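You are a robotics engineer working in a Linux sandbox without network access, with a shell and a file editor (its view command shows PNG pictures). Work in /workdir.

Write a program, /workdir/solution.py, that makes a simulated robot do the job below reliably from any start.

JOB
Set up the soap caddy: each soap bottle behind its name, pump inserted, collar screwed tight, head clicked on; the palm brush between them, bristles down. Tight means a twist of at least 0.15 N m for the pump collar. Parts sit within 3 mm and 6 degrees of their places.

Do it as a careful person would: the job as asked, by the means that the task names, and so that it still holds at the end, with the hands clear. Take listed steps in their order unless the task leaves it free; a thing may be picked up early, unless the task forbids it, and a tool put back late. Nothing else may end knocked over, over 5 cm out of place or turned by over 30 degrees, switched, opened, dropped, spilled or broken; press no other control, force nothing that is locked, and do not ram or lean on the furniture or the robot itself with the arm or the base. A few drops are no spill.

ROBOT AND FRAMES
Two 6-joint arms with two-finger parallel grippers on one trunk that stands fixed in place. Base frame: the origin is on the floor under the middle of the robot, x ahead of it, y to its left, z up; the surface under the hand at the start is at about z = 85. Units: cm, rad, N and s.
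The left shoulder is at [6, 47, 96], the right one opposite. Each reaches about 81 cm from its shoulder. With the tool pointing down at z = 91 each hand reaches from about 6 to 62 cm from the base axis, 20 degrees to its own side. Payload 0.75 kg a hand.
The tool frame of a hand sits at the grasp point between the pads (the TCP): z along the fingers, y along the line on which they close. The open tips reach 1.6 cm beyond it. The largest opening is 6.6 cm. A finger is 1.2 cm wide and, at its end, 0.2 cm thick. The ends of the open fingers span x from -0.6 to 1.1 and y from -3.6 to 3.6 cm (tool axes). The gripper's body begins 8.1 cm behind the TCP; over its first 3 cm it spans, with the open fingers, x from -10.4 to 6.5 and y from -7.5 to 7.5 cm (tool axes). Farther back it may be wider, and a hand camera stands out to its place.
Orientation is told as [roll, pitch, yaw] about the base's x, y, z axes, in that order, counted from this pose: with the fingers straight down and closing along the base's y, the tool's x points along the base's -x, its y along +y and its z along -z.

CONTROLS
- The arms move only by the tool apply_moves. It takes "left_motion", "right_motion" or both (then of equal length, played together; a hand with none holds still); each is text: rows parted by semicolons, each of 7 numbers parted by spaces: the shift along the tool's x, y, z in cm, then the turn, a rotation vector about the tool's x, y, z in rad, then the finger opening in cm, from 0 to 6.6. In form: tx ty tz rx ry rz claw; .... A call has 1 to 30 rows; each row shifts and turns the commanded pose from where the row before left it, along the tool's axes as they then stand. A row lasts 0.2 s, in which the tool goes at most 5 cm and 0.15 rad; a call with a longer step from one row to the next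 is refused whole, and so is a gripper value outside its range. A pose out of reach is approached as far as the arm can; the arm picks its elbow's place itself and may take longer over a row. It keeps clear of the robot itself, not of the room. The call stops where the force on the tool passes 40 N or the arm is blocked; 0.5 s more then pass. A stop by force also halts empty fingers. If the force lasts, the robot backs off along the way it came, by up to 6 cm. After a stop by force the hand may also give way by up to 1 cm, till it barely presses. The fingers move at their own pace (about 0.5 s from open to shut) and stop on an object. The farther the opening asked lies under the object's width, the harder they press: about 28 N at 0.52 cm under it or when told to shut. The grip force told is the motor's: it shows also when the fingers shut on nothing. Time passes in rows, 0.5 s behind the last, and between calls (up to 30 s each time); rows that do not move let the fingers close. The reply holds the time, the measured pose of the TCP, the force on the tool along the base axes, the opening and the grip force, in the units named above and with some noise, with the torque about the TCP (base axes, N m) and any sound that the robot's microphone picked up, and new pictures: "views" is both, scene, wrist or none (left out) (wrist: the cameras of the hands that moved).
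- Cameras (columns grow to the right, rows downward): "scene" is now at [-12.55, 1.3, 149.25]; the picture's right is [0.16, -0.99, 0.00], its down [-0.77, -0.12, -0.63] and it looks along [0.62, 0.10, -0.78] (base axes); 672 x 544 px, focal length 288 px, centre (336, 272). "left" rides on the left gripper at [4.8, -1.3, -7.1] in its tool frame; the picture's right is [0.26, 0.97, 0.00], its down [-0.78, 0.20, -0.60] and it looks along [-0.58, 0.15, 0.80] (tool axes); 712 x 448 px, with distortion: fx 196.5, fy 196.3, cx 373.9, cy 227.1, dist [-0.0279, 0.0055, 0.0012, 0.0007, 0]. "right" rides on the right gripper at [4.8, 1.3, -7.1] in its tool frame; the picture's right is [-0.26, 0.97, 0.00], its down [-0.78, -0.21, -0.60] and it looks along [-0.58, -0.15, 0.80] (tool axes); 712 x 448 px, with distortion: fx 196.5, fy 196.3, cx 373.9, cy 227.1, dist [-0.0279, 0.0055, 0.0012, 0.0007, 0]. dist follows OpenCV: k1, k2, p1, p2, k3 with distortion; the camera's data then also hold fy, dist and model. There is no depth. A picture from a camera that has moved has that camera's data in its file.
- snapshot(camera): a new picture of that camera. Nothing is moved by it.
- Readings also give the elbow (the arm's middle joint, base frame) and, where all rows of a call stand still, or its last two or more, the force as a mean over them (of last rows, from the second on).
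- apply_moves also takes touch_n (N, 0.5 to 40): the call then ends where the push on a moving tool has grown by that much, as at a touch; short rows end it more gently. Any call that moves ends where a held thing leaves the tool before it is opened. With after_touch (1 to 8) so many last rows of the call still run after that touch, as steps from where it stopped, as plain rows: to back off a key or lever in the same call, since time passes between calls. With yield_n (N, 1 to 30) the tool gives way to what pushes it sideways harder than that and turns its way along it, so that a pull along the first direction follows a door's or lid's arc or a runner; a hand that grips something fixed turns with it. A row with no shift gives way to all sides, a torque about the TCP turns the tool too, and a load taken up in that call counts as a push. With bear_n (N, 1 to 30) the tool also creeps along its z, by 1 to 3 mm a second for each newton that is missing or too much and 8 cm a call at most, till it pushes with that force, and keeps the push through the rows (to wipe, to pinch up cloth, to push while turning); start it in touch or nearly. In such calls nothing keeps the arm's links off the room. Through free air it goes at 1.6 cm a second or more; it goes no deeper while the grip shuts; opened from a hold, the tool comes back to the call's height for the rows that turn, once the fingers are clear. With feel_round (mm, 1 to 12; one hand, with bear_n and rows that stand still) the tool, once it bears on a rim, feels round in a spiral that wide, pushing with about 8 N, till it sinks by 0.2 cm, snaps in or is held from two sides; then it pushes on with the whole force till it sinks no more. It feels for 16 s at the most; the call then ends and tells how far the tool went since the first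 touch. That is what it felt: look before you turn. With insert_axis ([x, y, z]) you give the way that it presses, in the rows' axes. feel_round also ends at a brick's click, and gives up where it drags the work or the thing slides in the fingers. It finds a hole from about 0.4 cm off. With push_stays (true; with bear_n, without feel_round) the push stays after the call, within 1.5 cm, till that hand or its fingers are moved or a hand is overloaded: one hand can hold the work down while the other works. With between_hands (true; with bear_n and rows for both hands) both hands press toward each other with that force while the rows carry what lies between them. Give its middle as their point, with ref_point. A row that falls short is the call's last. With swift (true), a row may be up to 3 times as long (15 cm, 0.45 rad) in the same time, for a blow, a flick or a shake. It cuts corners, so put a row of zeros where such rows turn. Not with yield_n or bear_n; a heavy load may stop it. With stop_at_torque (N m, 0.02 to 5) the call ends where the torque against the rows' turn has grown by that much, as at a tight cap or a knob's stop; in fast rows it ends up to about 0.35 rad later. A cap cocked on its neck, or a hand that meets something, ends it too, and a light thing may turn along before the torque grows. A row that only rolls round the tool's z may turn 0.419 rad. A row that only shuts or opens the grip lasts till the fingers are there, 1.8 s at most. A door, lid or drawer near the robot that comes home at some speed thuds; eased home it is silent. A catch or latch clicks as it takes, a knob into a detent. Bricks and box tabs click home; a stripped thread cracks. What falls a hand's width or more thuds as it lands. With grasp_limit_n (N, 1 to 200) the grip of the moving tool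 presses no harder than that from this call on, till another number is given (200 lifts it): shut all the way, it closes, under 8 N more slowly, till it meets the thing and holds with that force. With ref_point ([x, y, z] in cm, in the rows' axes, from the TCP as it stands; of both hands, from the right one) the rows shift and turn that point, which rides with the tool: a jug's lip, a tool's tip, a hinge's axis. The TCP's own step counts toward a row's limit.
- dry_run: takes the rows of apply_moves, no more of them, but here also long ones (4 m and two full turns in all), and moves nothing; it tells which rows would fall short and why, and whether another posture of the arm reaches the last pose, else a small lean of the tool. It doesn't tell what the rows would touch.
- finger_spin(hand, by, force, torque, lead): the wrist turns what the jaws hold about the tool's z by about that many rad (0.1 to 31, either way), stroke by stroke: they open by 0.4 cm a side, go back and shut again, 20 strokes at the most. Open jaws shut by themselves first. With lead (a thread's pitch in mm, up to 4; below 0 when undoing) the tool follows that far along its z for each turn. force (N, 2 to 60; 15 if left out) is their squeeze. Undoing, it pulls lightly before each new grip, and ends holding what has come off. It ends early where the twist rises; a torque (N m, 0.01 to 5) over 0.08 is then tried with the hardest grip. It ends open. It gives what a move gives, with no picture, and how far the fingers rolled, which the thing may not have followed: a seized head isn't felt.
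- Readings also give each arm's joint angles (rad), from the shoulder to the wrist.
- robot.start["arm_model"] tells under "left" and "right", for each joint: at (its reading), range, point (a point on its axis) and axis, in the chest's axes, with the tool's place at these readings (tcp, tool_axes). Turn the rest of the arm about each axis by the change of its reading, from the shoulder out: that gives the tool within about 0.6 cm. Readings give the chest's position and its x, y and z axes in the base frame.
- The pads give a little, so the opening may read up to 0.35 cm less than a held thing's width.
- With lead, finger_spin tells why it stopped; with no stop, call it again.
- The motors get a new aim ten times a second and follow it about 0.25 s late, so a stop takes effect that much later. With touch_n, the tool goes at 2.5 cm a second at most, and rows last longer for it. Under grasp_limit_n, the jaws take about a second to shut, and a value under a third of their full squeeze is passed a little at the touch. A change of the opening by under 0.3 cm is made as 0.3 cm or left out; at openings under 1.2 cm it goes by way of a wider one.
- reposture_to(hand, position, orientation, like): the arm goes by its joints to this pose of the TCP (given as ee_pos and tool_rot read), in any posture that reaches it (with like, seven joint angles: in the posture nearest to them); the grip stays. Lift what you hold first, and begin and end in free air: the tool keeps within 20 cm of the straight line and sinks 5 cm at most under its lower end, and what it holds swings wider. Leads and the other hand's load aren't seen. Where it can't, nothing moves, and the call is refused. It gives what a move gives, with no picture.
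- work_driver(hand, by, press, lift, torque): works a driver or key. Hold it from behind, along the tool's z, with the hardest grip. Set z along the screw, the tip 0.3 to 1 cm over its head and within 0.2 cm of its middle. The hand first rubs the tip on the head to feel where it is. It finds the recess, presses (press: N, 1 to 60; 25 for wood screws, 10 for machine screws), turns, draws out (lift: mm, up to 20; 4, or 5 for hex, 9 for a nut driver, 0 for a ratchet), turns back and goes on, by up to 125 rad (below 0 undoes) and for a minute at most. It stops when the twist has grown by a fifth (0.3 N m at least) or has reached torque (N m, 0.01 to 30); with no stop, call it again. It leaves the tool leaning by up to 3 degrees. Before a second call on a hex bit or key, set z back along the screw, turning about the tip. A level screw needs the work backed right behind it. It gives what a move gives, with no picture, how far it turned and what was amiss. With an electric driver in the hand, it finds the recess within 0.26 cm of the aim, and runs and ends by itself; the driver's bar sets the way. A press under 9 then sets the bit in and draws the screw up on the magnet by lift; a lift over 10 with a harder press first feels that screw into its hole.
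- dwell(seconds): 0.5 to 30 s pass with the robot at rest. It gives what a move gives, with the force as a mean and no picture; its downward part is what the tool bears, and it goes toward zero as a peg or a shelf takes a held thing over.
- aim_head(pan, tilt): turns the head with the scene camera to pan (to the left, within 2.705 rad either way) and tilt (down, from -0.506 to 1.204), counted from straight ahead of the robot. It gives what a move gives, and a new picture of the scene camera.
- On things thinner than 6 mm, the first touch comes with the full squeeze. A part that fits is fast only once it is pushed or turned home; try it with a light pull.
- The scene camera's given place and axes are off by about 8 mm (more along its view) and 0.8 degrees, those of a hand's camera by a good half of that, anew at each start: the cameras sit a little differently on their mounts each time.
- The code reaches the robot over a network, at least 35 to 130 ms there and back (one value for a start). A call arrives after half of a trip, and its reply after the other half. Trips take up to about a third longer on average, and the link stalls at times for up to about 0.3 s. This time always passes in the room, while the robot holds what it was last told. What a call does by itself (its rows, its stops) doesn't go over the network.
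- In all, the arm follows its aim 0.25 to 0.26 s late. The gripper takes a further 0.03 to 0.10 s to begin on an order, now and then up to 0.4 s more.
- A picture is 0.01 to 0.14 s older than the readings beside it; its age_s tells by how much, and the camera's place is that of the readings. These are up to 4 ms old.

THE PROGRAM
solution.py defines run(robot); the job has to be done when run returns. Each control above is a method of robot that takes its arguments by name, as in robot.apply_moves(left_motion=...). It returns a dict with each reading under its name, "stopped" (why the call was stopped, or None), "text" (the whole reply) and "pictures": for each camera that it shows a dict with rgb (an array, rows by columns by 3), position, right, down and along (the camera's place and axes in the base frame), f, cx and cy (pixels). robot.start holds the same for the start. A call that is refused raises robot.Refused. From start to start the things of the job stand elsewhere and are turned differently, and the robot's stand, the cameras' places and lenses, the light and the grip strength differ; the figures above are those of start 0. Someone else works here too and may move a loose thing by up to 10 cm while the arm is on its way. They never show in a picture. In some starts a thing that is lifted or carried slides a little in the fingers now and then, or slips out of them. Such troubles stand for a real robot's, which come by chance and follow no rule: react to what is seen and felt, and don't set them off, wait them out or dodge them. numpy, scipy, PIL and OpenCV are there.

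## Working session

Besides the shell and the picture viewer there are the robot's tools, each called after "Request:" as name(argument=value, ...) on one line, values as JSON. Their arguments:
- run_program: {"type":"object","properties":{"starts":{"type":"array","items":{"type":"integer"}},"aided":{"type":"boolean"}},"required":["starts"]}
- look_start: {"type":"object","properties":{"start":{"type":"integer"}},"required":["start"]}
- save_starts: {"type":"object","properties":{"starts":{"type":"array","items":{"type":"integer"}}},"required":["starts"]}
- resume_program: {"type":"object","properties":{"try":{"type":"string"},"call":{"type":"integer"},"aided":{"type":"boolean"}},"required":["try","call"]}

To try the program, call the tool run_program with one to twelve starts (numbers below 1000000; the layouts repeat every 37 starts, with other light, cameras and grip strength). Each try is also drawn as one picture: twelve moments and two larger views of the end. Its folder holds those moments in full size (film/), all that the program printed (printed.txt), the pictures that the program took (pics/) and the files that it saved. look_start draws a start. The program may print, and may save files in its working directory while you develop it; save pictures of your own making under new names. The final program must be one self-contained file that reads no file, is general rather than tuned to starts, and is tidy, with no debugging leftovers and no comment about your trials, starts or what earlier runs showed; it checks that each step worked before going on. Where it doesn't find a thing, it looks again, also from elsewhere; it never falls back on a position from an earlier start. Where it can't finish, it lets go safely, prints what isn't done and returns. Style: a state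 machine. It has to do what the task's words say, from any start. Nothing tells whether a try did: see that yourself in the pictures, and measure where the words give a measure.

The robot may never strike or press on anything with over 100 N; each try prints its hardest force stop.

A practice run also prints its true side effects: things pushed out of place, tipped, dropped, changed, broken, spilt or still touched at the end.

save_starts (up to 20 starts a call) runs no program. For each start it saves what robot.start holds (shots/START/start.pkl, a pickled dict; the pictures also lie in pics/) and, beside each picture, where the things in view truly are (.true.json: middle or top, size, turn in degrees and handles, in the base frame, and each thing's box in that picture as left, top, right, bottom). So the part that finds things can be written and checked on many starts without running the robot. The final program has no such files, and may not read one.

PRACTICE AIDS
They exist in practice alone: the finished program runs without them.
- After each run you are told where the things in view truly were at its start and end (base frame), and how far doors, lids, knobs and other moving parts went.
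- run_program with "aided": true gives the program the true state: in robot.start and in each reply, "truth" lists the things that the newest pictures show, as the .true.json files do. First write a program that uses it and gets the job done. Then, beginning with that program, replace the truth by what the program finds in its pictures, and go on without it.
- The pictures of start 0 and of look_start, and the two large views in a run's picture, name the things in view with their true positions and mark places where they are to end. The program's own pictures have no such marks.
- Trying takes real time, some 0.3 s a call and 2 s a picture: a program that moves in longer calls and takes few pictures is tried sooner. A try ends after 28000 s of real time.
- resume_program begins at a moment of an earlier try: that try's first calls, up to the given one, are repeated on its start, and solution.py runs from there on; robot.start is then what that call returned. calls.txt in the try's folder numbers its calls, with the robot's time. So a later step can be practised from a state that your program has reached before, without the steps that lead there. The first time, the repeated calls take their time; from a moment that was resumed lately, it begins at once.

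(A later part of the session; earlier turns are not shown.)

```bash
cd /workdir; mkdir -p dev; cat > dev/tab.py <<'E'
import json,pickle,glob,os
for s in range(37):
    T={}
    for c in ['scene','left','right']:
        for t in json.load(open(f'shots/{s}/pics/000_{c}.true.json'))['things']:
            T[(t['name'],tuple(t['centre']))]=t
    d=pickle.load(open(f'shots/{s}/start.pkl','rb'))
    print(s,'L',d['left_ee_pos'],'R',d['right_ee_pos'],'head',d['head pan, tilt'], 'cam', d['pictures']['scene']['position'], d['pictures']['scene']['f'])
    print('   '+' | '.join(f"{k[0].replace('soap ','').replace('pump ','')} {k[1][0]},{k[1][1]},{k[1][2]} y{t.get('yaw')}"+(f" t{t.get('tilt')}" if t.get('tilt') else '') for k,t in sorted(T.items())))
E
python3 dev/tab.py
```

```text
0 L [28.0, 7.31, 106.57] R [35.48, -22.07, 106.72] head [0.157, 0.892] cam [-12.55   1.3  149.25] 288.1
   dish cloth 71.2,-8.2,85.3 yNone | dish bottle 38.5,20.4,90.8 y-57.0 | hand bottle 50.5,20.9,90.8 y12.0 | palm brush 64.3,-27.0,88.7 y76.0 | collar 39.4,-1.5,85.9 y-80.0 | collar 51.4,12.3,85.9 y-120.0 | head 37.2,-17.8,86.1 y-24.0 | head 37.3,3.9,86.1 y-91.0 | insert 50.1,-21.5,91.9 y-82.0 | insert 50.9,-27.1,91.9 y-82.0 | stand 50.5,-24.3,89.7 y-82.0 | scrubbing brush 65.7,18.1,89.2 y-20.0 | caddy 52.2,-3.5,86.5 y-84.0
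1 L [26.44, 11.9, 106.69] R [27.43, -9.14, 110.99] head [-0.075, 0.99] cam [-13.11  -0.57 148.48] 259.5
   dish bottle 32.6,29.3,90.8 y-65.0 | hand bottle 42.7,28.0,90.8 y165.0 | palm brush 31.7,-11.2,88.7 y-87.0 | collar 32.7,17.9,85.9 y-94.0 | collar 34.9,12.5,85.9 y97.0 | head 31.8,1.6,86.1 y-60.0 | head 31.8,7.5,86.1 y-93.0 | insert 43.7,-14.6,91.9 y-74.0 | insert 45.2,-20.0,91.9 y-74.0 | stand 44.4,-17.3,89.7 y-74.0 | scrubbing brush 60.7,28.1,89.2 y-20.0 | caddy 43.2,7.5,86.5 y-87.0
2 L [28.04, 7.1, 106.63] R [30.48, -18.01, 106.76] head [-0.084, 0.737] cam [-11.61  -0.76 150.61] 313.3
   dish cloth 66.2,-8.2,85.3 yNone | dish bottle 46.9,31.8,90.8 y-47.0 | hand bottle 42.9,17.6,90.8 y-85.0 | palm brush 50.4,-25.5,88.7 y11.0 | collar 34.3,4.7,85.9 y156.0 | collar 35.7,17.6,85.9 y26.0 | head 30.9,-8.0,86.1 y-176.0 | head 31.1,-13.9,86.1 y-78.0 | insert 33.5,-29.3,91.9 y-100.0 | insert 34.4,-23.8,91.9 y-100.0 | stand 34.0,-26.5,89.7 y-100.0 | scrubbing brush 60.7,18.1,89.2 y-20.0 | sink stopper 59.0,30.0,86.9 y-90.0 | caddy 44.8,-3.3,86.5 y-83.0
3 L [31.11, 17.02, 109.39] R [33.66, -70.64, 108.16] head [0.11, 0.632] cam [-11.17   1.05 151.59] 256.6
   dish bottle 50.6,40.3,90.8 y29.0 | hand bottle 48.2,29.0,90.8 y-89.0 | palm brush 45.1,-21.3,88.7 y-25.0 | collar 36.2,18.2,85.9 y-73.0 | collar 37.7,11.9,85.9 y105.0 | head 36.5,-6.5,86.1 y22.0 | head 37.0,3.3,86.1 y47.0 | insert 54.6,-19.7,91.9 y-94.0 | insert 55.0,-14.1,91.9 y-94.0 | scrubbing brush 65.7,28.1,89.2 y-20.0 | caddy 49.0,7.6,86.5 y-90.0
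4 L [28.16, 6.77, 110.01] R [32.35, -26.51, 109.14] head [0.04, 1.037] cam [-13.44   0.29 148.13] 260.3
   dish bottle 34.8,18.0,90.8 y76.0 | hand bottle 46.3,12.8,90.8 y97.0 | palm brush 35.2,-37.7,88.7 y-173.0 | collar 31.3,-0.8,85.9 y-72.0 | collar 34.5,11.1,85.9 y-100.0 | head 33.9,-14.2,86.1 y110.0 | head 36.4,-6.8,86.1 y-89.0 | insert 44.4,-29.8,91.9 y-102.0 | insert 45.6,-24.3,91.9 y-102.0 | stand 45.0,-27.1,89.7 y-102.0 | scrubbing brush 60.7,18.1,89.2 y-20.0 | caddy 46.3,-4.2,86.5 y-98.0
5 L [27.13, 10.26, 111.37] R [31.64, -15.81, 107.14] head [0.188, 0.672] cam [-11.45   1.77 151.19] 335.4
   dish bottle 38.5,34.2,90.8 y-89.0 | hand bottle 50.0,28.1,90.8 y128.0 | palm brush 38.2,-22.2,88.7 y131.0 | collar 36.0,19.4,85.9 y-88.0 | collar 40.8,8.0,85.9 y-119.0 | head 41.3,-7.4,86.1 y106.0 | head 42.7,15.0,86.1 y-109.0 | insert 52.4,-21.1,91.9 y-90.0 | insert 52.4,-15.5,91.9 y-90.0 | stand 52.4,-18.3,89.7 y-90.0 | caddy 52.4,6.4,86.5 y89.0
6 L [31.57, 16.09, 106.66] R [28.24, -5.76, 106.6] head [0.122, 0.684] cam [-11.41   1.15 151.08] 290.4
   dish bottle 46.6,36.5,90.8 y-48.0 | hand bottle 48.8,26.6,90.8 y74.0 | palm brush 44.7,-11.2,88.7 y-111.0 | collar 37.4,26.7,85.9 y93.0 | collar 41.9,15.5,85.9 y-83.0 | head 38.2,-3.5,86.1 y134.0 | head 38.8,9.2,86.1 y-71.0 | insert 54.6,-5.3,91.9 y-86.0 | insert 54.9,-10.8,91.9 y-86.0 | stand 54.7,-8.1,89.7 y-86.0 | scrubbing brush 65.7,33.1,89.2 y-20.0 | caddy 52.4,10.6,86.5 y-87.0
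7 L [26.74, 11.11, 107.15] R [33.22, -71.06, 106.44] head [0.19, 0.901] cam [-12.65   1.56 149.18] 267.1
   dish bottle 36.5,28.8,90.8 y-68.0 | hand bottle 44.8,25.0,90.8 y-66.0 | palm brush 52.7,-18.6,88.7 y-30.0 | collar 33.9,19.9,85.9 y-80.0 | collar 35.8,11.6,85.9 y-59.0 | head 32.0,-7.0,86.1 y-107.0 | head 35.0,2.8,86.1 y-89.0 | insert 43.6,-20.2,91.9 y-94.0 | insert 44.0,-14.7,91.9 y-94.0 | stand 43.8,-17.4,89.7 y-94.0 | scrubbing brush 60.7,28.1,89.2 y-20.0 | caddy 43.3,4.7,86.5 y90.0
8 L [29.44, 19.72, 112.31] R [27.1, -10.11, 106.63] head [0.281, 0.822] cam [-12.37   2.41 149.85] 257.8
   dish bottle 44.6,45.2,90.8 y-52.0 | hand bottle 45.2,28.2,90.8 y-86.0 | palm brush 34.3,-10.9,88.7 y90.0 | collar 32.4,17.4,85.9 y-3.0 | collar 37.2,24.6,85.9 y-91.0 | head 34.7,0.1,86.1 y23.0 | head 37.3,9.4,86.1 y-90.0 | insert 41.5,-10.0,91.9 y-80.0 | insert 42.5,-15.6,91.9 y-80.0 | stand 42.0,-12.8,89.7 y-80.0 | scrubbing brush 60.7,33.1,89.2 y-20.0 | caddy 46.0,9.7,86.5 y-94.0
9 L [28.44, 5.32, 109.15] R [31.55, -15.97, 106.77] head [-0.07, 0.67] cam [-11.29  -0.65 151.23] 315.6
   dish bottle 46.7,32.7,90.8 y-103.0 | hand bottle 43.7,15.6,90.8 y154.0 | palm brush 37.8,-30.7,88.7 y130.0 | collar 36.1,8.0,85.9 y-125.0 | collar 40.8,1.3,85.9 y-101.0 | head 37.4,-4.6,86.1 y-66.0 | head 40.0,-16.3,86.1 y-161.0 | insert 51.7,-19.6,91.9 y-72.0 | insert 53.5,-24.9,91.9 y-72.0 | stand 52.6,-22.3,89.7 y-72.0 | scrubbing brush 65.7,18.1,89.2 y-20.0 | caddy 49.2,-3.5,86.5 y-88.0
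10 L [27.57, 8.93, 106.65] R [31.09, -16.87, 110.28] head [-0.073, 0.771] cam [-11.78  -0.66 150.29] 347.6
   dish bottle 32.3,23.8,90.8 y95.0 | hand bottle 46.4,17.6,90.8 y-89.0 | palm brush 52.2,-30.1,88.7 y-177.0 | collar 34.4,5.8,85.9 y-119.0 | collar 38.9,20.2,85.9 y-92.0 | head 32.1,-12.2,86.1 y-122.0 | head 34.9,-4.9,86.1 y83.0 | insert 42.7,-19.1,91.9 y-89.0 | insert 42.8,-24.7,91.9 y-89.0 | stand 42.7,-21.9,89.7 y-89.0 | scrubbing brush 60.7,23.1,89.2 y-20.0 | caddy 48.0,2.2,86.5 y-90.0
11 L [27.71, 8.55, 106.62] R [29.64, -19.32, 113.0] head [0.073, 1.016] cam [-13.3    0.54 148.28] 304.6
   dish bottle 40.3,31.8,90.8 y50.0 | hand bottle 46.2,15.9,90.8 y-69.0 | palm brush 33.0,-19.5,88.7 y24.0 | collar 32.8,7.6,85.9 y-87.0 | collar 35.7,17.7,85.9 y137.0 | head 32.2,-11.2,86.1 y-68.0 | head 34.4,-3.6,86.1 y-100.0 | insert 46.5,-21.5,91.9 y-68.0 | insert 48.5,-26.7,91.9 y-68.0 | stand 47.5,-24.1,89.7 y-68.0 | scrubbing brush 60.7,23.1,89.2 y-20.0 | caddy 44.3,-1.3,86.5 y-92.0
12 L [30.98, 17.16, 106.72] R [27.82, -7.67, 106.57] head [0.138, 0.888] cam [-12.5    1.13 149.28] 281.8
   dish cloth 66.2,1.8,85.3 yNone | dish bottle 38.3,36.3,90.8 y48.0 | hand bottle 41.2,27.2,90.8 y165.0 | palm brush 54.9,-15.1,88.7 y3.0 | collar 32.0,8.9,85.9 y-119.0 | collar 33.6,19.6,85.9 y-71.0 | head 34.5,1.2,86.1 y-106.0 | head 35.3,-3.9,86.1 y-95.0 | insert 34.5,-10.7,91.9 y-61.0 | insert 37.3,-15.6,91.9 y-61.0 | stand 35.9,-13.2,89.7 y-61.0 | scrubbing brush 60.7,28.1,89.2 y-20.0 | sink stopper 59.0,40.0,86.9 y-90.0 | caddy 45.8,9.3,86.5 y-103.0
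13 L [26.33, 12.16, 106.71] R [34.1, -70.01, 105.81] head [0.028, 0.984] cam [-13.06   0.21 148.52] 281.0
   dish bottle 41.4,33.4,90.8 y25.0 | hand bottle 51.2,24.8,90.8 y-90.0 | palm brush 37.8,-16.3,88.7 y32.0 | collar 36.2,12.4,85.9 y179.0 | collar 41.8,17.6,85.9 y74.0 | head 39.4,2.3,86.1 y64.0 | head 40.6,-9.0,86.1 y-171.0 | insert 53.2,-16.6,91.9 y-103.0 | insert 54.5,-11.1,91.9 y-103.0 | stand 53.9,-13.8,89.7 y-103.0 | caddy 50.2,7.6,86.5 y-95.0
14 L [26.54, 11.67, 106.65] R [31.41, -72.94, 105.81] head [0.103, 0.578] cam [-10.96   1.   152.12] 254.3
   dish bottle 52.2,33.7,90.8 y-64.0 | hand bottle 54.5,19.7,90.8 y-105.0 | palm brush 73.5,-25.2,88.7 y178.0 | collar 40.6,8.8,85.9 y-96.0 | collar 46.1,12.5,85.9 y-165.0 | head 46.2,-1.8,86.1 y-178.0 | head 48.9,-8.3,86.1 y-102.0 | insert 47.9,-15.9,91.9 y-69.0 | insert 49.9,-21.1,91.9 y-69.0 | stand 48.9,-18.5,89.7 y-69.0 | caddy 57.7,0.6,86.5 y-92.0
15 L [30.89, 17.29, 106.71] R [27.79, -7.81, 106.61] head [0.127, 0.902] cam [-12.58   1.05 149.16] 339.4
   dish cloth 66.2,6.8,85.3 yNone | dish bottle 39.9,41.1,90.8 y-106.0 | hand bottle 40.5,32.5,90.8 y-64.0 | palm brush 35.1,-12.9,88.7 y156.0 | collar 31.7,24.8,85.9 y-163.0 | collar 32.1,16.6,85.9 y-168.0 | head 33.5,1.8,86.1 y-101.0 | head 34.3,9.8,86.1 y-55.0 | insert 47.7,-15.5,91.9 y-92.0 | insert 48.0,-9.9,91.9 y-92.0 | stand 47.9,-12.7,89.7 y-92.0 | scrubbing brush 60.7,33.1,89.2 y-20.0 | sink stopper 59.0,45.0,86.9 y-90.0 | caddy 45.0,9.8,86.5 y-77.0
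16 L [30.49, 17.93, 106.77] R [27.92, -7.54, 109.9] head [0.065, 0.703] cam [-11.37   0.61 150.85] 291.8
   dish bottle 40.5,43.9,90.8 y73.0 | hand bottle 50.4,21.7,90.8 y-98.0 | palm brush 45.2,-14.6,88.7 y-10.0 | collar 37.6,16.2,85.9 y154.0 | collar 42.1,28.3,85.9 y61.0 | head 36.9,4.3,86.1 y-65.0 | head 40.2,-4.5,86.1 y-88.0 | insert 54.5,-21.4,91.9 y-115.0 | insert 56.9,-16.3,91.9 y-115.0 | stand 55.7,-18.9,89.7 y-115.0 | scrubbing brush 65.7,28.1,89.2 y-20.0 | sink stopper 64.0,40.0,86.9 y-90.0 | caddy 50.7,4.3,86.5 y-104.0
17 L [33.14, 25.6, 108.88] R [28.33, -5.15, 106.54] head [0.119, 0.977] cam [-13.07   0.9  148.57] 263.1
   dish bottle 38.7,41.7,90.8 y-36.0 | hand bottle 47.5,33.9,90.8 y100.0 | palm brush 37.1,-11.8,88.7 y50.0 | collar 36.2,29.3,85.9 y-130.0 | collar 39.3,14.7,85.9 y-104.0 | head 38.2,-2.2,86.1 y164.0 | head 39.5,4.0,86.1 y-88.0 | insert 49.6,-13.1,91.9 y-91.0 | insert 49.8,-7.5,91.9 y-91.0 | stand 49.7,-10.3,89.7 y-91.0 | scrubbing brush 65.7,33.1,89.2 y-20.0 | sink stopper 64.0,45.0,86.9 y-90.0 | caddy 50.5,15.5,86.5 y-96.0
18 L [31.37, 16.47, 109.03] R [27.95, -7.01, 106.59] head [0.229, 0.853] cam [-12.44   1.93 149.58] 253.1
   dish bottle 49.8,39.9,90.8 y-17.0 | hand bottle 55.1,30.6,90.8 y-65.0 | palm brush 43.3,-12.7,88.7 y-95.0 | collar 43.0,30.1,85.9 y-57.0 | collar 43.5,17.7,85.9 y-92.0 | head 43.0,9.2,86.1 y-66.0 | head 43.7,-2.1,86.1 y-85.0 | insert 52.5,-16.8,91.9 y-101.0 | insert 53.5,-11.3,91.9 y-101.0 | stand 53.0,-14.0,89.7 y-101.0 | caddy 53.1,12.8,86.5 y-89.0
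19 L [26.96, 10.62, 106.62] R [26.35, -11.88, 106.68] head [0.166, 0.782] cam [-11.93   1.47 150.19] 274.2
   dish bottle 40.3,40.2,90.8 y63.0 | hand bottle 36.7,24.5,90.8 y-74.0 | palm brush 48.1,-24.6,88.7 y70.0 | collar 31.6,9.4,85.9 y52.0 | collar 38.9,13.4,85.9 y-79.0 | head 32.3,1.2,86.1 y-102.0 | head 36.5,-3.8,86.1 y-84.0 | insert 34.5,-11.3,91.9 y-57.0 | insert 37.5,-15.9,91.9 y-57.0 | stand 36.0,-13.6,89.7 y-57.0 | scrubbing brush 60.7,28.1,89.2 y-20.0 | caddy 46.9,7.6,86.5 y-94.0
20 L [34.57, 23.59, 106.74] R [27.43, -9.01, 106.63] head [0.171, 0.876] cam [-12.48   1.42 149.38] 261.5
   dish cloth 66.2,6.8,85.3 yNone | dish bottle 35.5,45.0,90.8 y117.0 | hand bottle 32.0,35.4,90.8 y60.0 | palm brush 33.8,-4.4,88.7 y20.0 | collar 36.6,15.5,85.9 y-92.0 | collar 38.5,27.0,85.9 y-66.0 | head 30.8,14.0,86.1 y-93.0 | head 32.2,8.4,86.1 y-70.0 | insert 44.5,-7.4,91.9 y-71.0 | insert 46.3,-12.7,91.9 y-71.0 | stand 45.4,-10.1,89.7 y-71.0 | scrubbing brush 60.7,33.1,89.2 y-20.0 | sink stopper 59.0,45.0,86.9 y-90.0 | caddy 45.0,10.7,86.5 y-94.0
21 L [28.17, 6.8, 110.21] R [30.81, -73.55, 105.91] head [-0.009, 0.97] cam [-1.2970e+01 -7.0000e-02  1.4862e+02] 326.0
   dish bottle 45.2,30.4,90.8 y35.0 | hand bottle 37.7,21.3,90.8 y-102.0 | palm brush 41.5,-20.1,88.7 y-72.0 | collar 37.2,6.7,85.9 y-135.0 | collar 45.7,18.6,85.9 y106.0 | head 36.5,-0.9,86.1 y-83.0 | head 39.4,-7.3,86.1 y-83.0 | insert 53.4,-21.1,91.9 y-89.0 | insert 53.5,-26.7,91.9 y-89.0 | caddy 50.0,1.1,86.5 y-105.0
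22 L [29.63, 19.52, 113.3] R [28.4, -5.25, 109.06] head [0.244, 0.864] cam [-12.53   2.05 149.48] 262.3
   dish bottle 33.7,43.7,90.8 y136.0 | hand bottle 43.9,36.0,90.8 y141.0 | palm brush 38.0,-12.5,88.7 y-45.0 | collar 32.7,28.5,85.9 y-119.0 | collar 34.7,21.1,85.9 y83.0 | head 32.8,11.7,86.1 y-102.0 | head 34.9,6.5,86.1 y-80.0 | insert 48.5,-11.3,91.9 y-113.0 | insert 50.7,-6.1,91.9 y-113.0 | stand 49.6,-8.7,89.7 y-113.0 | scrubbing brush 60.7,38.1,89.2 y-20.0 | caddy 46.4,17.4,86.5 y-82.0
23 L [26.69, 11.45, 111.68] R [27.4, -9.17, 109.82] head [0.017, 1.0] cam [-1.3170e+01  1.3000e-01  1.4839e+02] 332.5
   dish bottle 40.1,36.5,90.8 y-139.0 | hand bottle 38.7,24.9,90.8 y-76.0 | palm brush 36.7,-26.9,88.7 y-75.0 | collar 36.5,11.3,85.9 y130.0 | collar 46.2,25.7,85.9 y-57.0 | head 32.3,-2.8,86.1 y-41.0 | head 34.8,3.8,86.1 y-78.0 | insert 36.2,-11.1,91.9 y-85.0 | insert 36.7,-16.7,91.9 y-85.0 | stand 36.4,-13.9,89.7 y-85.0 | scrubbing brush 60.7,28.1,89.2 y-20.0 | caddy 46.5,7.0,86.5 y-79.0
24 L [27.24, 9.79, 106.62] R [30.75, -17.45, 106.73] head [-0.07, 0.958] cam [-12.9   -0.55 148.72] 266.9
   dish cloth 66.2,-3.2,85.3 yNone | dish bottle 34.8,31.3,90.8 y80.0 | hand bottle 40.7,23.0,90.8 y-152.0 | palm brush 39.1,-21.1,88.7 y-101.0 | collar 34.0,14.0,85.9 y-73.0 | collar 34.4,7.7,85.9 y-89.0 | head 32.7,0.6,86.1 y-130.0 | head 33.0,-9.4,86.1 y-128.0 | insert 49.9,-20.3,91.9 y-79.0 | insert 51.0,-25.8,91.9 y-79.0 | stand 50.4,-23.1,89.7 y-79.0 | scrubbing brush 60.7,23.1,89.2 y-20.0 | caddy 45.0,2.0,86.5 y-104.0
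25 L [27.93, 7.4, 107.04] R [26.7, -11.19, 107.12] head [0.119, 0.96] cam [-12.95   0.93 148.7 ] 318.1
   dish bottle 36.8,31.9,90.8 y118.0 | hand bottle 46.2,23.5,90.8 y-112.0 | palm brush 31.7,-25.0,88.7 y61.0 | collar 35.2,10.6,85.9 y138.0 | collar 36.6,3.3,85.9 y-171.0 | head 31.6,-2.3,86.1 y-93.0 | head 34.8,-6.9,86.1 y104.0 | insert 39.9,-18.2,91.9 y-89.0 | insert 40.0,-23.8,91.9 y-89.0 | stand 39.9,-21.0,89.7 y-89.0 | scrubbing brush 60.7,23.1,89.2 y-20.0 | caddy 45.2,4.3,86.5 y95.0
26 L [28.37, 5.67, 106.54] R [36.99, -25.95, 106.76] head [0.178, 0.63] cam [-11.25   1.69 151.6 ] 252.3
   dish cloth 71.2,-8.2,85.3 yNone | dish bottle 42.7,27.7,90.8 y-107.0 | hand bottle 48.7,15.6,90.8 y-76.0 | palm brush 37.4,-26.5,88.7 y-27.0 | collar 38.1,-0.9,85.9 y-73.0 | collar 39.0,6.5,85.9 y-19.0 | head 42.6,-15.4,86.1 y-78.0 | head 50.8,-16.8,86.1 y149.0 | insert 49.5,-26.8,91.9 y-67.0 | insert 51.7,-32.0,91.9 y-67.0 | stand 50.6,-29.4,89.7 y-67.0 | rice cooker heat dial 78.3,-26.0,90.2 yNone | scrubbing brush 65.7,18.1,89.2 y-20.0 | caddy 50.1,-0.7,86.5 y-98.0
27 L [27.85, 8.04, 106.63] R [30.28, -18.36, 110.13] head [0.031, 0.728] cam [-11.54   0.28 150.68] 285.0
   dish cloth 66.2,-8.2,85.3 yNone | dish bottle 38.5,28.3,90.8 y-33.0 | hand bottle 36.9,16.8,90.8 y87.0 | palm brush 35.9,-20.5,88.7 y-123.0 | collar 33.0,-0.5,85.9 y-30.0 | collar 34.7,6.7,85.9 y-80.0 | head 32.8,-6.3,86.1 y-104.0 | head 33.8,-12.6,86.1 y-84.0 | insert 44.3,-26.7,91.9 y-95.0 | insert 44.8,-21.2,91.9 y-95.0 | stand 44.6,-23.9,89.7 y-95.0 | scrubbing brush 60.7,18.1,89.2 y-20.0 | sink stopper 59.0,30.0,86.9 y-90.0 | caddy 46.3,-2.4,86.5 y-101.0
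28 L [26.47, 11.95, 106.75] R [30.57, -73.78, 105.81] head [0.059, 0.63] cam [-11.13   0.56 151.6 ] 287.4
   dish bottle 51.3,32.5,90.8 y-114.0 | hand bottle 53.0,23.4,90.8 y18.0 | palm brush 45.4,-22.7,88.7 y172.0 | collar 41.8,4.5,85.9 y-95.0 | collar 42.7,14.9,85.9 y-91.0 | head 43.6,-1.3,86.1 y-104.0 | head 46.4,-7.4,86.1 y-97.0 | insert 55.2,-26.6,91.9 y-103.0 | insert 56.4,-21.2,91.9 y-103.0 | caddy 54.8,2.0,86.5 y-86.0
29 L [26.93, 10.68, 107.1] R [26.26, -12.17, 107.13] head [0.164, 0.759] cam [-11.81   1.47 150.4 ] 308.5
   dish bottle 35.2,31.8,90.8 y-163.0 | hand bottle 45.3,19.0,90.8 y-82.0 | palm brush 41.4,-26.7,88.7 y-173.0 | collar 31.6,17.1,85.9 y-110.0 | collar 32.9,5.1,85.9 y-14.0 | head 31.3,-1.9,86.1 y-87.0 | head 33.1,-9.7,86.1 y-61.0 | insert 49.8,-25.6,91.9 y-91.0 | insert 49.9,-20.0,91.9 y-91.0 | stand 49.8,-22.8,89.7 y-91.0 | scrubbing brush 60.7,23.1,89.2 y-20.0 | caddy 44.9,-0.4,86.5 y-82.0
30 L [34.21, 24.15, 109.24] R [28.49, -4.31, 106.56] head [0.054, 0.702] cam [-11.42   0.5  150.93] 287.0
   dish cloth 66.2,6.8,85.3 yNone | dish bottle 39.4,39.3,90.8 y-124.0 | hand bottle 40.5,30.9,90.8 y-86.0 | palm brush 41.6,-17.9,88.7 y30.0 | collar 32.6,21.4,85.9 y-121.0 | collar 33.9,15.4,85.9 y-101.0 | head 38.7,9.9,86.1 y-94.0 | head 39.4,-6.6,86.1 y-115.0 | insert 47.2,-3.0,91.9 y-86.0 | insert 47.6,-8.6,91.9 y-86.0 | stand 47.4,-5.8,89.7 y-86.0 | scrubbing brush 60.7,33.1,89.2 y-20.0 | sink stopper 59.0,45.0,86.9 y-90.0 | caddy 47.0,13.0,86.5 y-89.0
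31 L [26.14, 12.61, 110.68] R [28.09, -6.43, 106.57] head [0.106, 0.991] cam [-13.16   0.81 148.45] 276.5
   dish bottle 40.6,40.9,90.8 y-104.0 | hand bottle 43.9,30.8,90.8 y-102.0 | palm brush 33.3,-11.0,88.7 y103.0 | collar 33.5,16.4,85.9 y-46.0 | collar 34.5,23.2,85.9 y-118.0 | head 33.0,10.6,86.1 y-81.0 | head 35.9,3.4,86.1 y115.0 | insert 41.4,-9.5,91.9 y-62.0 | insert 44.0,-14.5,91.9 y-62.0 | stand 42.7,-12.0,89.7 y-62.0 | caddy 47.3,10.3,86.5 y-89.0
32 L [27.26, 9.96, 109.8] R [35.48, -22.12, 106.71] head [0.084, 0.852] cam [-12.23   0.71 149.59] 292.2
   dish cloth 66.2,-3.2,85.3 yNone | dish bottle 31.9,24.9,90.8 y-80.0 | hand bottle 42.2,19.7,90.8 y4.0 | palm brush 33.7,-15.2,88.7 y34.0 | collar 31.2,9.8,85.9 y-109.0 | collar 32.2,16.7,85.9 y-65.0 | head 32.4,-2.7,86.1 y-79.0 | head 33.1,-8.5,86.1 y-87.0 | insert 45.2,-24.5,91.9 y-95.0 | insert 45.7,-18.9,91.9 y-95.0 | stand 45.5,-21.7,89.7 y-95.0 | rice cooker heat dial 73.3,-21.0,90.2 yNone | scrubbing brush 60.7,23.1,89.2 y-20.0 | caddy 45.2,1.4,86.5 y-84.0
33 L [28.22, 6.26, 106.56] R [35.5, -22.07, 106.74] head [0.173, 0.682] cam [-11.47   1.6  151.1 ] 300.4
   dish cloth 66.2,-8.2,85.3 yNone | dish bottle 33.0,34.1,90.8 y-152.0 | hand bottle 42.3,16.8,90.8 y-76.0 | palm brush 51.7,-24.3,88.7 y73.0 | collar 32.1,9.9,85.9 y-61.0 | collar 32.6,2.5,85.9 y-175.0 | head 33.9,-8.9,86.1 y-91.0 | head 34.1,-13.9,86.1 y-67.0 | insert 41.6,-27.3,91.9 y-100.0 | insert 42.6,-21.8,91.9 y-100.0 | stand 42.1,-24.6,89.7 y-100.0 | rice cooker heat dial 73.3,-26.0,90.2 yNone | scrubbing brush 60.7,18.1,89.2 y-20.0 | sink stopper 59.0,30.0,86.9 y-90.0 | caddy 42.5,-3.2,86.5 y-93.0
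34 L [30.37, 18.24, 110.73] R [35.5, -68.17, 105.68] head [0.286, 0.737] cam [-11.95   2.58 150.61] 336.8
   dish cloth 66.2,6.8,85.3 yNone | dish bottle 40.0,43.8,90.8 y88.0 | hand bottle 40.6,32.6,90.8 y-108.0 | palm brush 57.8,-10.0,88.7 y14.0 | collar 31.4,14.8,85.9 y-84.0 | collar 32.2,21.8,85.9 y-90.0 | head 30.8,-4.7,86.1 y-5.0 | head 34.5,6.9,86.1 y-96.0 | insert 41.7,-9.7,91.9 y-70.0 | insert 43.5,-15.0,91.9 y-70.0 | stand 42.6,-12.3,89.7 y-70.0 | scrubbing brush 60.7,33.1,89.2 y-20.0 | caddy 44.8,9.1,86.5 y-88.0
35 L [34.47, 23.73, 106.74] R [28.03, -6.67, 106.63] head [0.257, 0.984] cam [-13.3    1.94 148.52] 258.0
   dish cloth 66.2,11.8,85.3 yNone | dish bottle 34.4,54.2,90.8 y-102.0 | hand bottle 44.4,37.6,90.8 y-100.0 | palm brush 36.2,-1.6,88.7 y153.0 | collar 33.0,24.5,85.9 y-162.0 | collar 36.8,17.7,85.9 y11.0 | head 31.2,4.9,86.1 y-82.0 | head 32.2,11.7,86.1 y-75.0 | insert 46.3,-7.8,91.9 y-95.0 | insert 46.8,-2.2,91.9 y-95.0 | stand 46.6,-5.0,89.7 y-95.0 | scrubbing brush 60.7,38.1,89.2 y-20.0 | sink stopper 59.0,50.0,86.9 y-90.0 | caddy 46.3,14.7,86.5 y-93.0
36 L [27.73, 8.42, 106.64] R [43.12, -35.72, 106.72] head [-0.201, 0.773] cam [-11.95  -1.78 150.27] 257.8
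   dish cloth 66.2,-8.2,85.3 yNone | dish bottle 42.8,24.5,90.8 y-22.0 | hand bottle 45.6,16.1,90.8 y-95.0 | palm brush 32.5,-33.8,88.7 y-20.0 | collar 31.4,1.9,85.9 y-102.0 | collar 35.1,12.2,85.9 y-95.0 | head 33.7,-5.6,86.1 y124.0 | head 34.2,-19.7,86.1 y4.0 | insert 43.6,-26.1,91.9 y-87.0 | insert 43.9,-31.7,91.9 y-87.0 | stand 43.8,-28.9,89.7 y-87.0 | rice cooker heat dial 73.3,-26.0,90.2 yNone | rice cooker lid 86.3,-26.0,106.5 y-90.0 | scrubbing brush 60.7,18.1,89.2 y-20.0 | sink stopper 59.0,30.0,86.9 y-90.0 | caddy 45.3,-2.3,86.5 y-80.0
```

```bash
cd /workdir; cat > dev/mont.py <<'E'
import json,pickle,sys,cv2,numpy as np
ims=[]
for s in map(int,sys.argv[2:]):
    d=pickle.load(open(f'shots/{s}/start.pkl','rb'))
    p=d['pictures']['scene']
    T=json.load(open(f'shots/{s}/pics/000_scene.true.json'))['things']
    c=[t for t in T if t['name']=='soap caddy'][0]['box']
    cx,cy=(c[0]+c[2])//2,(c[1]+c[3])//2
    im=cv2.getRectSubPix(p['rgb'],(260,130),(cx,cy))
    im=cv2.resize(im,None,fx=3,fy=3,interpolation=cv2.INTER_CUBIC)
    cv2.putText(im,str(s),(5,25),0,1,(255,255,0),2)
    ims.append(im)
rows=[np.hstack(ims[i:i+2]) for i in range(0,len(ims),2)]
cv2.imwrite(sys.argv[1],np.vstack(rows)[...,::-1])
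E
python3 dev/mont.py dev/m1.png 0 1 2 3 5 7
```

```text
(no output)
```

View /workdir/dev/m1.png

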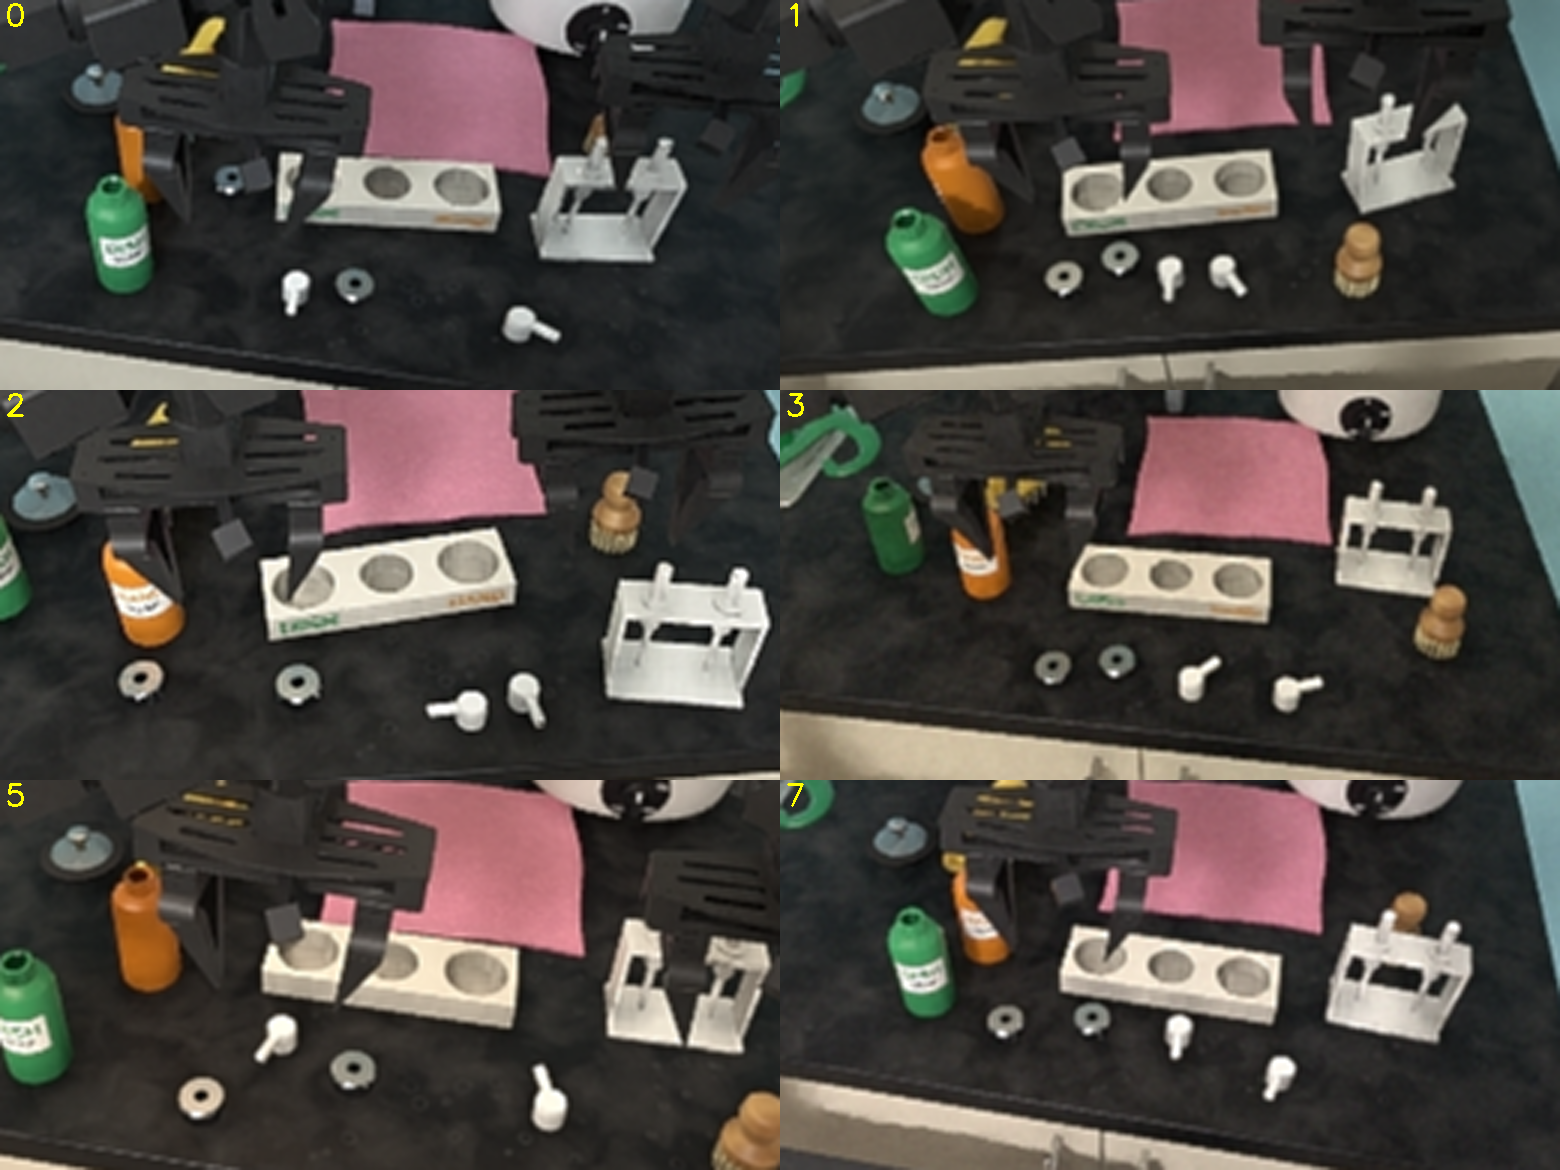

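```bash
cd /workdir; cat > dev/lib0.py <<'E'
import numpy as np, pickle, cv2
from scipy.spatial.transform import Rotation as Rot
R0=np.diag([-1.,1,-1])
def rpy(r=0,p=0,y=0): return Rot.from_euler('xyz',[r,p,y]).as_matrix()@R0
def pose(rep,h): return np.array(rep[h+'_ee_pos'],float), rpy(*rep[h+'_tool_rot'])
LOG=[]
class Arm:
    def __init__(s,robot,h):
        s.r=robot;s.h=h;s.p,s.R=pose(robot.start,h);s.g=6.6;s.rep=robot.start
    def rows(s,p,R,g,step=4.,turn=.14):
        rv=Rot.from_matrix(s.R.T@R).as_rotvec()
        n=int(max(1,np.ceil(np.linalg.norm(p-s.p)/step),np.ceil(np.linalg.norm(rv)/turn)))
        out=[];Rc=s.R.copy()
        for i in range(n):
            t=Rc.T@((p-s.p)/n)
            out.append(' '.join(f'{v:.4f}' for v in [*t,*(rv/n),g]))
            Rc=Rc@Rot.from_rotvec(rv/n).as_matrix()
        return out
    def go(s,p=None,R=None,g=None,step=4.,tag='',hold=0,**kw):
        p=s.p if p is None else np.array(p,float);R=s.R if R is None else R;g=s.g if g is None else g
        rows=s.rows(p,R,g,step)+[f'0 0 0 0 0 0 {g}']*hold
        while rows:
            k={a:b for a,b in kw.items() if a!='views' or len(rows)<=30}
            rep=s.r.apply_moves(**{s.h+'_motion':';'.join(rows[:30])},**k);rows=rows[30:]
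        s.p,s.R,s.g=p,R,g;s.rep=rep
        mp,mR=pose(rep,s.h)
        print(tag,s.h,'cmd',p.round(2),'err',(mp-p).round(2),'rot',np.degrees(Rot.from_matrix(mR@R.T).as_rotvec()).round(1),'F',rep[s.h+'_wrist_force'],'gap',rep[s.h+'_finger_gap'],rep[s.h+'_finger_force'],'stop',rep['stopped'],'t',rep['clock'])
        LOG.append((tag,s.h,p,R,rep))
        return rep
def save(n='log.pkl'): pickle.dump(LOG,open(n,'wb'))
E
cat dev/lib0.py > solution.py; cat >> solution.py <<'E'
def run(robot):
    print(robot.start.keys()); print(robot.start.get('truth'))
    L=Arm(robot,'left');R=Arm(robot,'right')
    R.go([30,-35,115],rpy())
    L.go([28,8,115],rpy())
    L.go([30,8,110],rpy(),views='both',tag='a')
    L.go([30,8,110],rpy(),views='wrist',tag='a2')
    L.go([42,7.5,102],rpy(),views='wrist',tag='caddy')
    L.go([42,7.5,94],rpy(),views='both',tag='caddy2')
    L.go([33,5,95],rpy(),views='wrist',tag='heads')
    L.go([32,7.5,89.5],rpy(),views='wrist',tag='head')
    L.go([33,15,89.5],rpy(),views='wrist',tag='collar')
    L.go([33,15,105],rpy())
    L.go([32.6,29.3,105],rpy(),views='wrist',tag='bottle')
    L.go([32.6,29.3,99.5],rpy(),views='wrist',tag='bottle2')
    L.go([28,35,115],rpy(),views='scene',tag='away')
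    R.go([42,-17,106],rpy(),views='wrist',tag='stand')
    R.go([38,-20,99],rpy(0,-0.3,0.28),views='wrist',tag='stand2')
    R.go([36,-22,94],rpy(0,-0.6,0.28),views='both',tag='stand3')
    R.go([31.7,-11.2,102],rpy(),views='wrist',tag='brush')
    R.go([31.7,-11.2,95],rpy(),views='wrist',tag='brush2')
    print(R.rep['text'])
    save()
E
```

```text
(no output)
```

Request:
run_program(starts=[1], aided=true)

```text
start 1: the program ran to its end; ended at 22 s after 18 calls; force stops 0; side effects: none; picture: runs/004_start1/film.png
truly, at the start (base frame, cm): soap caddy middle [43.2, 7.5, 86.5], turned -87.0 degrees; dish soap bottle middle [32.6, 29.3, 90.8], turned -65.0 degrees; pump insert middle [43.7, -14.6, 91.9], turned -74.0 degrees; hand soap bottle middle [42.7, 28.0, 90.8], turned 165.0 degrees; pump insert middle [45.2, -20.0, 91.9], turned -74.0 degrees; palm brush middle [31.7, -11.2, 88.7], turned -87.0 degrees; pump collar middle [34.9, 12.5, 85.9], turned 97.0 degrees; pump head middle [31.8, 7.5, 86.1], turned -93.0 degrees; pump collar middle [32.7, 17.9, 85.9], turned -94.0 degrees; pump head middle [31.8, 1.6, 86.1], turned -60.0 degrees; pump stand middle [44.4, -17.3, 89.7], turned -74.0 degrees; scrubbing brush middle [60.7, 28.1, 89.2], turned -20.0 degrees
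truly, at the end (base frame, cm): soap caddy middle [43.2, 7.5, 86.5], turned -87.0 degrees; dish soap bottle middle [32.6, 29.3, 90.8], turned -65.0 degrees; pump insert middle [43.7, -14.6, 91.9], turned -74.0 degrees; hand soap bottle middle [42.7, 28.0, 90.8], turned 165.0 degrees; pump insert middle [45.2, -20.0, 91.9], turned -74.0 degrees; palm brush middle [31.7, -11.2, 88.7], turned -87.0 degrees; pump collar middle [34.9, 12.5, 85.9], turned 97.0 degrees; pump head middle [31.8, 7.5, 86.1], turned -93.0 degrees; pump collar middle [32.7, 17.9, 85.9], turned -94.0 degrees; pump head middle [31.8, 1.6, 86.1], turned -60.0 degrees; pump stand middle [44.4, -17.3, 89.7], turned -74.0 degrees; dish cloth middle [66.2, 1.8, 85.3], its own corners [[52.5, 14.0, 85.5], [53.8, -10.9, 85.3], [78.8, -10.0, 85.5], [77.7, 15.0, 85.4]], 100% lying open; scrubbing brush middle [60.7, 28.1, 89.2], turned -20.0 degrees; sink stopper middle [59.0, 40.0, 86.9], turned -90.0 degrees; rice cooker heat dial middle [73.3, -16.0, 90.2], turned to 210.0 degrees (shut 210.0, open 0.0)
truly, parts that move: rice cooker heat dial turns from 210 (shut) to 0 (open) degrees: 210 at the start, 210 to 210 on the way, 210 at the end
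rot [0.1 0.4 0.2] F [-3.9, 4.4, -2.3] gap 6.59 0.1 stop None t 6.3
caddy2 left cmd [42.   7.5 94. ] err [ 0.28 -0.09 -0.91] rot [0.7 1.  0.3] F [3.7, -4.2, 0.8] gap 6.59 0.1 stop None t 7.3
heads left cmd [33.  5. 95.] err [ 0.25  0.08 -0.56] rot [ 0.7  0.7 -0.4] F [3.7, -4.1, -1.0] gap 6.59 0.0 stop None t 8.4
head left cmd [32.   7.5 89.5] err [-0.17 -0.05 -0.55] rot [ 0.8  0.7 -0.1] F [2.1, -3.7, -1.7] gap 6.59 0.1 stop None t 9.4
collar left cmd [33.  15.  89.5] err [-0.05 -0.04 -0.14] rot [0.4 0.6 0.1] F [1.7, -2.8, 0.0] gap 6.59 0.0 stop None t 10.4
 left cmd [ 33.  15. 105.] err [-0.37  0.21 -0.56] rot [ 0.7  0.9 -0.2] F [0.0, -0.7, -2.4] gap 6.59 0.1 stop None t 11.8
bottle left cmd [ 32.6  29.3 105. ] err [ 0.17 -0.05 -0.01] rot [-0.2  0.5  0. ] F [2.3, -1.3, 1.7] gap 6.59 0.1 stop None t 13.1
bottle2 left cmd [32.6 29.3 99.5] err [0.07 0.   0.64] rot [-0.7 -0.2 -0. ] F [0.0, 0.4, 0.7] gap 6.59 0.0 stop None t 14.1
away left cmd [ 28.  35. 115.] err [ 0.16  0.1  -0.39] rot [-0.2  0.9 -0.1] F [-0.9, -0.3, -0.9] gap 6.59 0.0 stop None t 15.6
stand right cmd [ 42. -17. 106.] err [-0.11 -0.3  -0.03] rot [0.3 0.5 0.2] F [-3.5, -3.1, -3.4] gap 6.59 0.0 stop None t 17.4
stand2 right cmd [ 38. -20.  99.] err [ 0.22 -0.03 -0.28] rot [ 0.   1.  -0.5] F [3.6, 2.3, 0.3] gap 6.59 0.0 stop None t 18.7
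stand3 right cmd [ 36. -22.  94.] err [ 0.16  0.05 -0.02] rot [ 0.   0.8 -0.7] F [1.7, 1.7, -0.6] gap 6.59 0.1 stop None t 19.8
brush right cmd [ 31.7 -11.2 102. ] err [ 0.11 -0.57  0.13] rot [ 0.1 -0.3  0.2] F [-2.1, -2.8, -1.7] gap 6.59 0.1 stop None t 21.4
brush2 right cmd [ 31.7 -11.2  95. ] err [ 0.24 -0.12  0.52] rot [ 0.5 -0.3  0. ] F [0.7, -0.8, 0.6] gap 6.59 0.1 stop None t 22.4
clock: 22.4
left_ee_pos: [28.13, 35.16, 114.75]
left_tool_rot: [-0.005, 0.014, -0.002]
left_wrist_force: [0.6, -1.0, -1.2]
left_ft_torque: [0.0, -0.04, 0.01]
left_finger_gap: 6.59
left_finger_force: 0.1
left_joint angles: [0.482, -0.311, 0.0, 1.6, 0.012, 1.862, 0.483]
left_elbow: [2.91, 48.61, 126.4]
right_ee_pos: [31.94, -11.32, 95.52]
right_tool_rot: [0.009, -0.005, 0.0]
right_wrist_force: [0.7, -0.8, 0.6]
right_ft_torque: [-0.01, 0.0, 0.06]
right_finger_gap: 6.59
right_finger_force: 0.1
right_joint angles: [0.942, 0.309, 0.0, 1.506, 0.0, 1.316, 0.941]
right_elbow: [14.7, -35.0, 122.81]
right joints allow a turn about the tool's z of: [2.094, -4.014]
chest position: [0.0, -0.0, 96.01]
chest axes: [[1.0, 0.0, 0.0], [0.0, 1.0, 0.0], [0.0, 0.0, 1.0]]
head pan, tilt: [-0.075, 0.99]
```

```bash
cd /workdir/runs/004_start1; ls . pics film; head -c 3000 printed.txt; cat calls.txt | head -5
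```

```text
.:
calls.txt
film
film.png
log.pkl
pics
printed.txt
solution.py

film:
00_0s.png
01_4s.png
02_4s.png
03_7s.png
04_7s.png
05_13s.png
06_13s.png
07_16s.png
08_16s.png
09_20s.png
10_20s.png
11_22s.png

pics:
000_left.json
000_left.png
000_right.json
000_right.png
000_scene.json
000_scene.png
003_left.json
003_left.png
003_scene.json
003_scene.png
004_left.json
004_left.png
005_left.json
005_left.png
006_left.json
006_left.png
006_scene.json
006_scene.png
007_left.json
007_left.png
008_left.json
008_left.png
009_left.json
009_left.png
011_left.json
011_left.png
013_left.json
013_left.png
014_scene.json
014_scene.png
015_right.json
015_right.png
016_right.json
016_right.png
017_right.json
017_right.png
017_scene.json
017_scene.png
018_right.json
018_right.png
019_right.json
019_right.png
dict_keys(['stopped', 'text', 'clock', 'left_ee_pos', 'left_tool_rot', 'left_wrist_force', 'left_ft_torque', 'left_finger_gap', 'left_finger_force', 'left_joint angles', 'left_elbow', 'right_ee_pos', 'right_tool_rot', 'right_wrist_force', 'right_ft_torque', 'right_finger_gap', 'right_finger_force', 'right_joint angles', 'right_elbow', 'chest position', 'chest axes', 'head pan, tilt', 'truth', 'pictures', 'arm_model'])
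[{'name': 'soap caddy', 'centre': [43.2, 7.5, 86.5], 'size': [22.0, 7.0, 3.0], 'yaw': -87.0, 'tilt': 0, 'foot_top_z': [85.0, 88.0]}, {'name': 'dish soap bottle', 'centre': [32.6, 29.3, 90.8], 'size': [5.2, 5.2, 11.6], 'yaw': -65.0, 'tilt': 0, 'foot_top_z': [85.0, 96.6]}, {'name': 'pump insert', 'centre': [43.7, -14.6, 91.9], 'size': [2.5, 2.5, 12.1], 'yaw': -74.0, 'tilt': 0, 'foot_top_z': [85.9, 98.0]}, {'name': 'hand soap bottle', 'centre': [42.7, 28.0, 90.8], 'size': [5.2, 5.2, 11.6], 'yaw': 165.0, 'tilt': 0, 'foot_top_z': [85.0, 96.6]}, {'name': 'pump insert', 'centre': [45.2, -20.0, 91.9], 'size': [2.5, 2.5, 12.1], 'yaw': -74.0, 'tilt': 0, 'foot_top_z': [85.9, 98.0]}, {'name': 'palm brush', 'centre': [31.7, -11.2, 88.7], 'size': [4.4, 4.4, 7.4], 'yaw': -87.0, 'tilt': 0, 'foot_top_z': [85.0, 92.4]}, {'name': 'pump collar', 'centre': [34.9, 12.5, 85.9], 'size': [3.4, 3.4, 1.8], 'yaw': 97.0, 'tilt': 0, 'foot_top_z': [85.0, 86.8]}, {'name': 'pump head', 'centre': [31.8, 7.5, 86.1], 'size': [2.4, 4.8, 2.2], 'yaw': -93.0, 'tilt': 0, 'foot_top_z': [85.0, 87.2]}, {'name': 'pump collar', 'centre': [32.7, 17.9, 85.9], 'size': [3.4, 3.4, 1.8], 'yaw': -94.0, 'tilt': 0, 'foot_top_z': [85.0, 86.8]}, {'name': 'pump head', 'centre': [31.8, 1.6, 86.1], 'size': [2.4, 4.8, 2.2], 'yaw': -60.0, 'tilt': 0, 'foot_top_z': [85.0, 87.2]}, {'name': 'pump stand', 'centre': [44.4, -17.3, 89.7], 'size': [11.0, 6.0, 9.4], 'yaw': -74.0, 'tilt': 0, 'foot_top_z': [85.0, 94.4]}, {'name': 'scrubbing brush', 'centre': [60.7, 28.1, 89.2], 'size': [16.3, 6.3, 8.4], 'yaw': -20.0, 'tilt': 0, 'foot_top_z': [85.0, 93.4], 'handles': [[59.8, 28.4, 92.5]]}]
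 right cmd [ 30. -35. 115.] err [ 0.61  0.   -0.16] rot [0.5 0.3 0.1] F [1.1, 0.9, 2.3] gap 6.59 0.1 stop None t 2.0
 left cmd [ 28.   8. 115.] err [0.12 0.24 0.05] rot [0. 0. 0.] F [-1.7, 4.3, -2.2] gap 6.59 0.0 stop None t 3.2
a left cmd [ 30.   8. 110.] err [ 0.03 -0.48 -0.62] rot [ 0.8  0.6 -0. ] F [3.5, -5.5, 1.7] gap 6.59 0.1 stop None t 4.2
a2 left cmd [ 30.   8. 110.] err [ 0.03 -0.46 -0.61] rot [ 0.7  0.5 -0. ] F [2.5, -4.1, 1.7] gap 6.59 0.1 stop None t 4.9
caddy left cmd [ 42.    7.5 102. ] err [0.   0.2  0.28] rot [0.1 0.4 0.2] F [-3.9, 4.4, -2.3] gap 6.59 0.1 stop None t 6.3
caddy2 left cmd [42.   7.5 94. ] err [ 0.28 -0.09 -0.91] rot [0.7 1.  0.3] F [3.7, -4.2, 0.8] gap 6.59 0.1 stop None t 7.3
heads left cmd [33.  5. 95.] err [ 0.25  0.08 -0.56] rot [ 0.7  0.7 -0.4] F [3.7, -4.1, -1.0] gap 6.59 0.0 stop None t 8.4
head left cmd [32.   7.5 89.5] err [-0.17 -0.05 -0.55] rot [ 0.8  0.7 -0.1] F [2.1, -3.7, -1.1 2.0 s apply_moves
2 3.2 s apply_moves
3 4.2 s apply_moves
4 4.9 s apply_moves
5 6.3 s apply_moves
```

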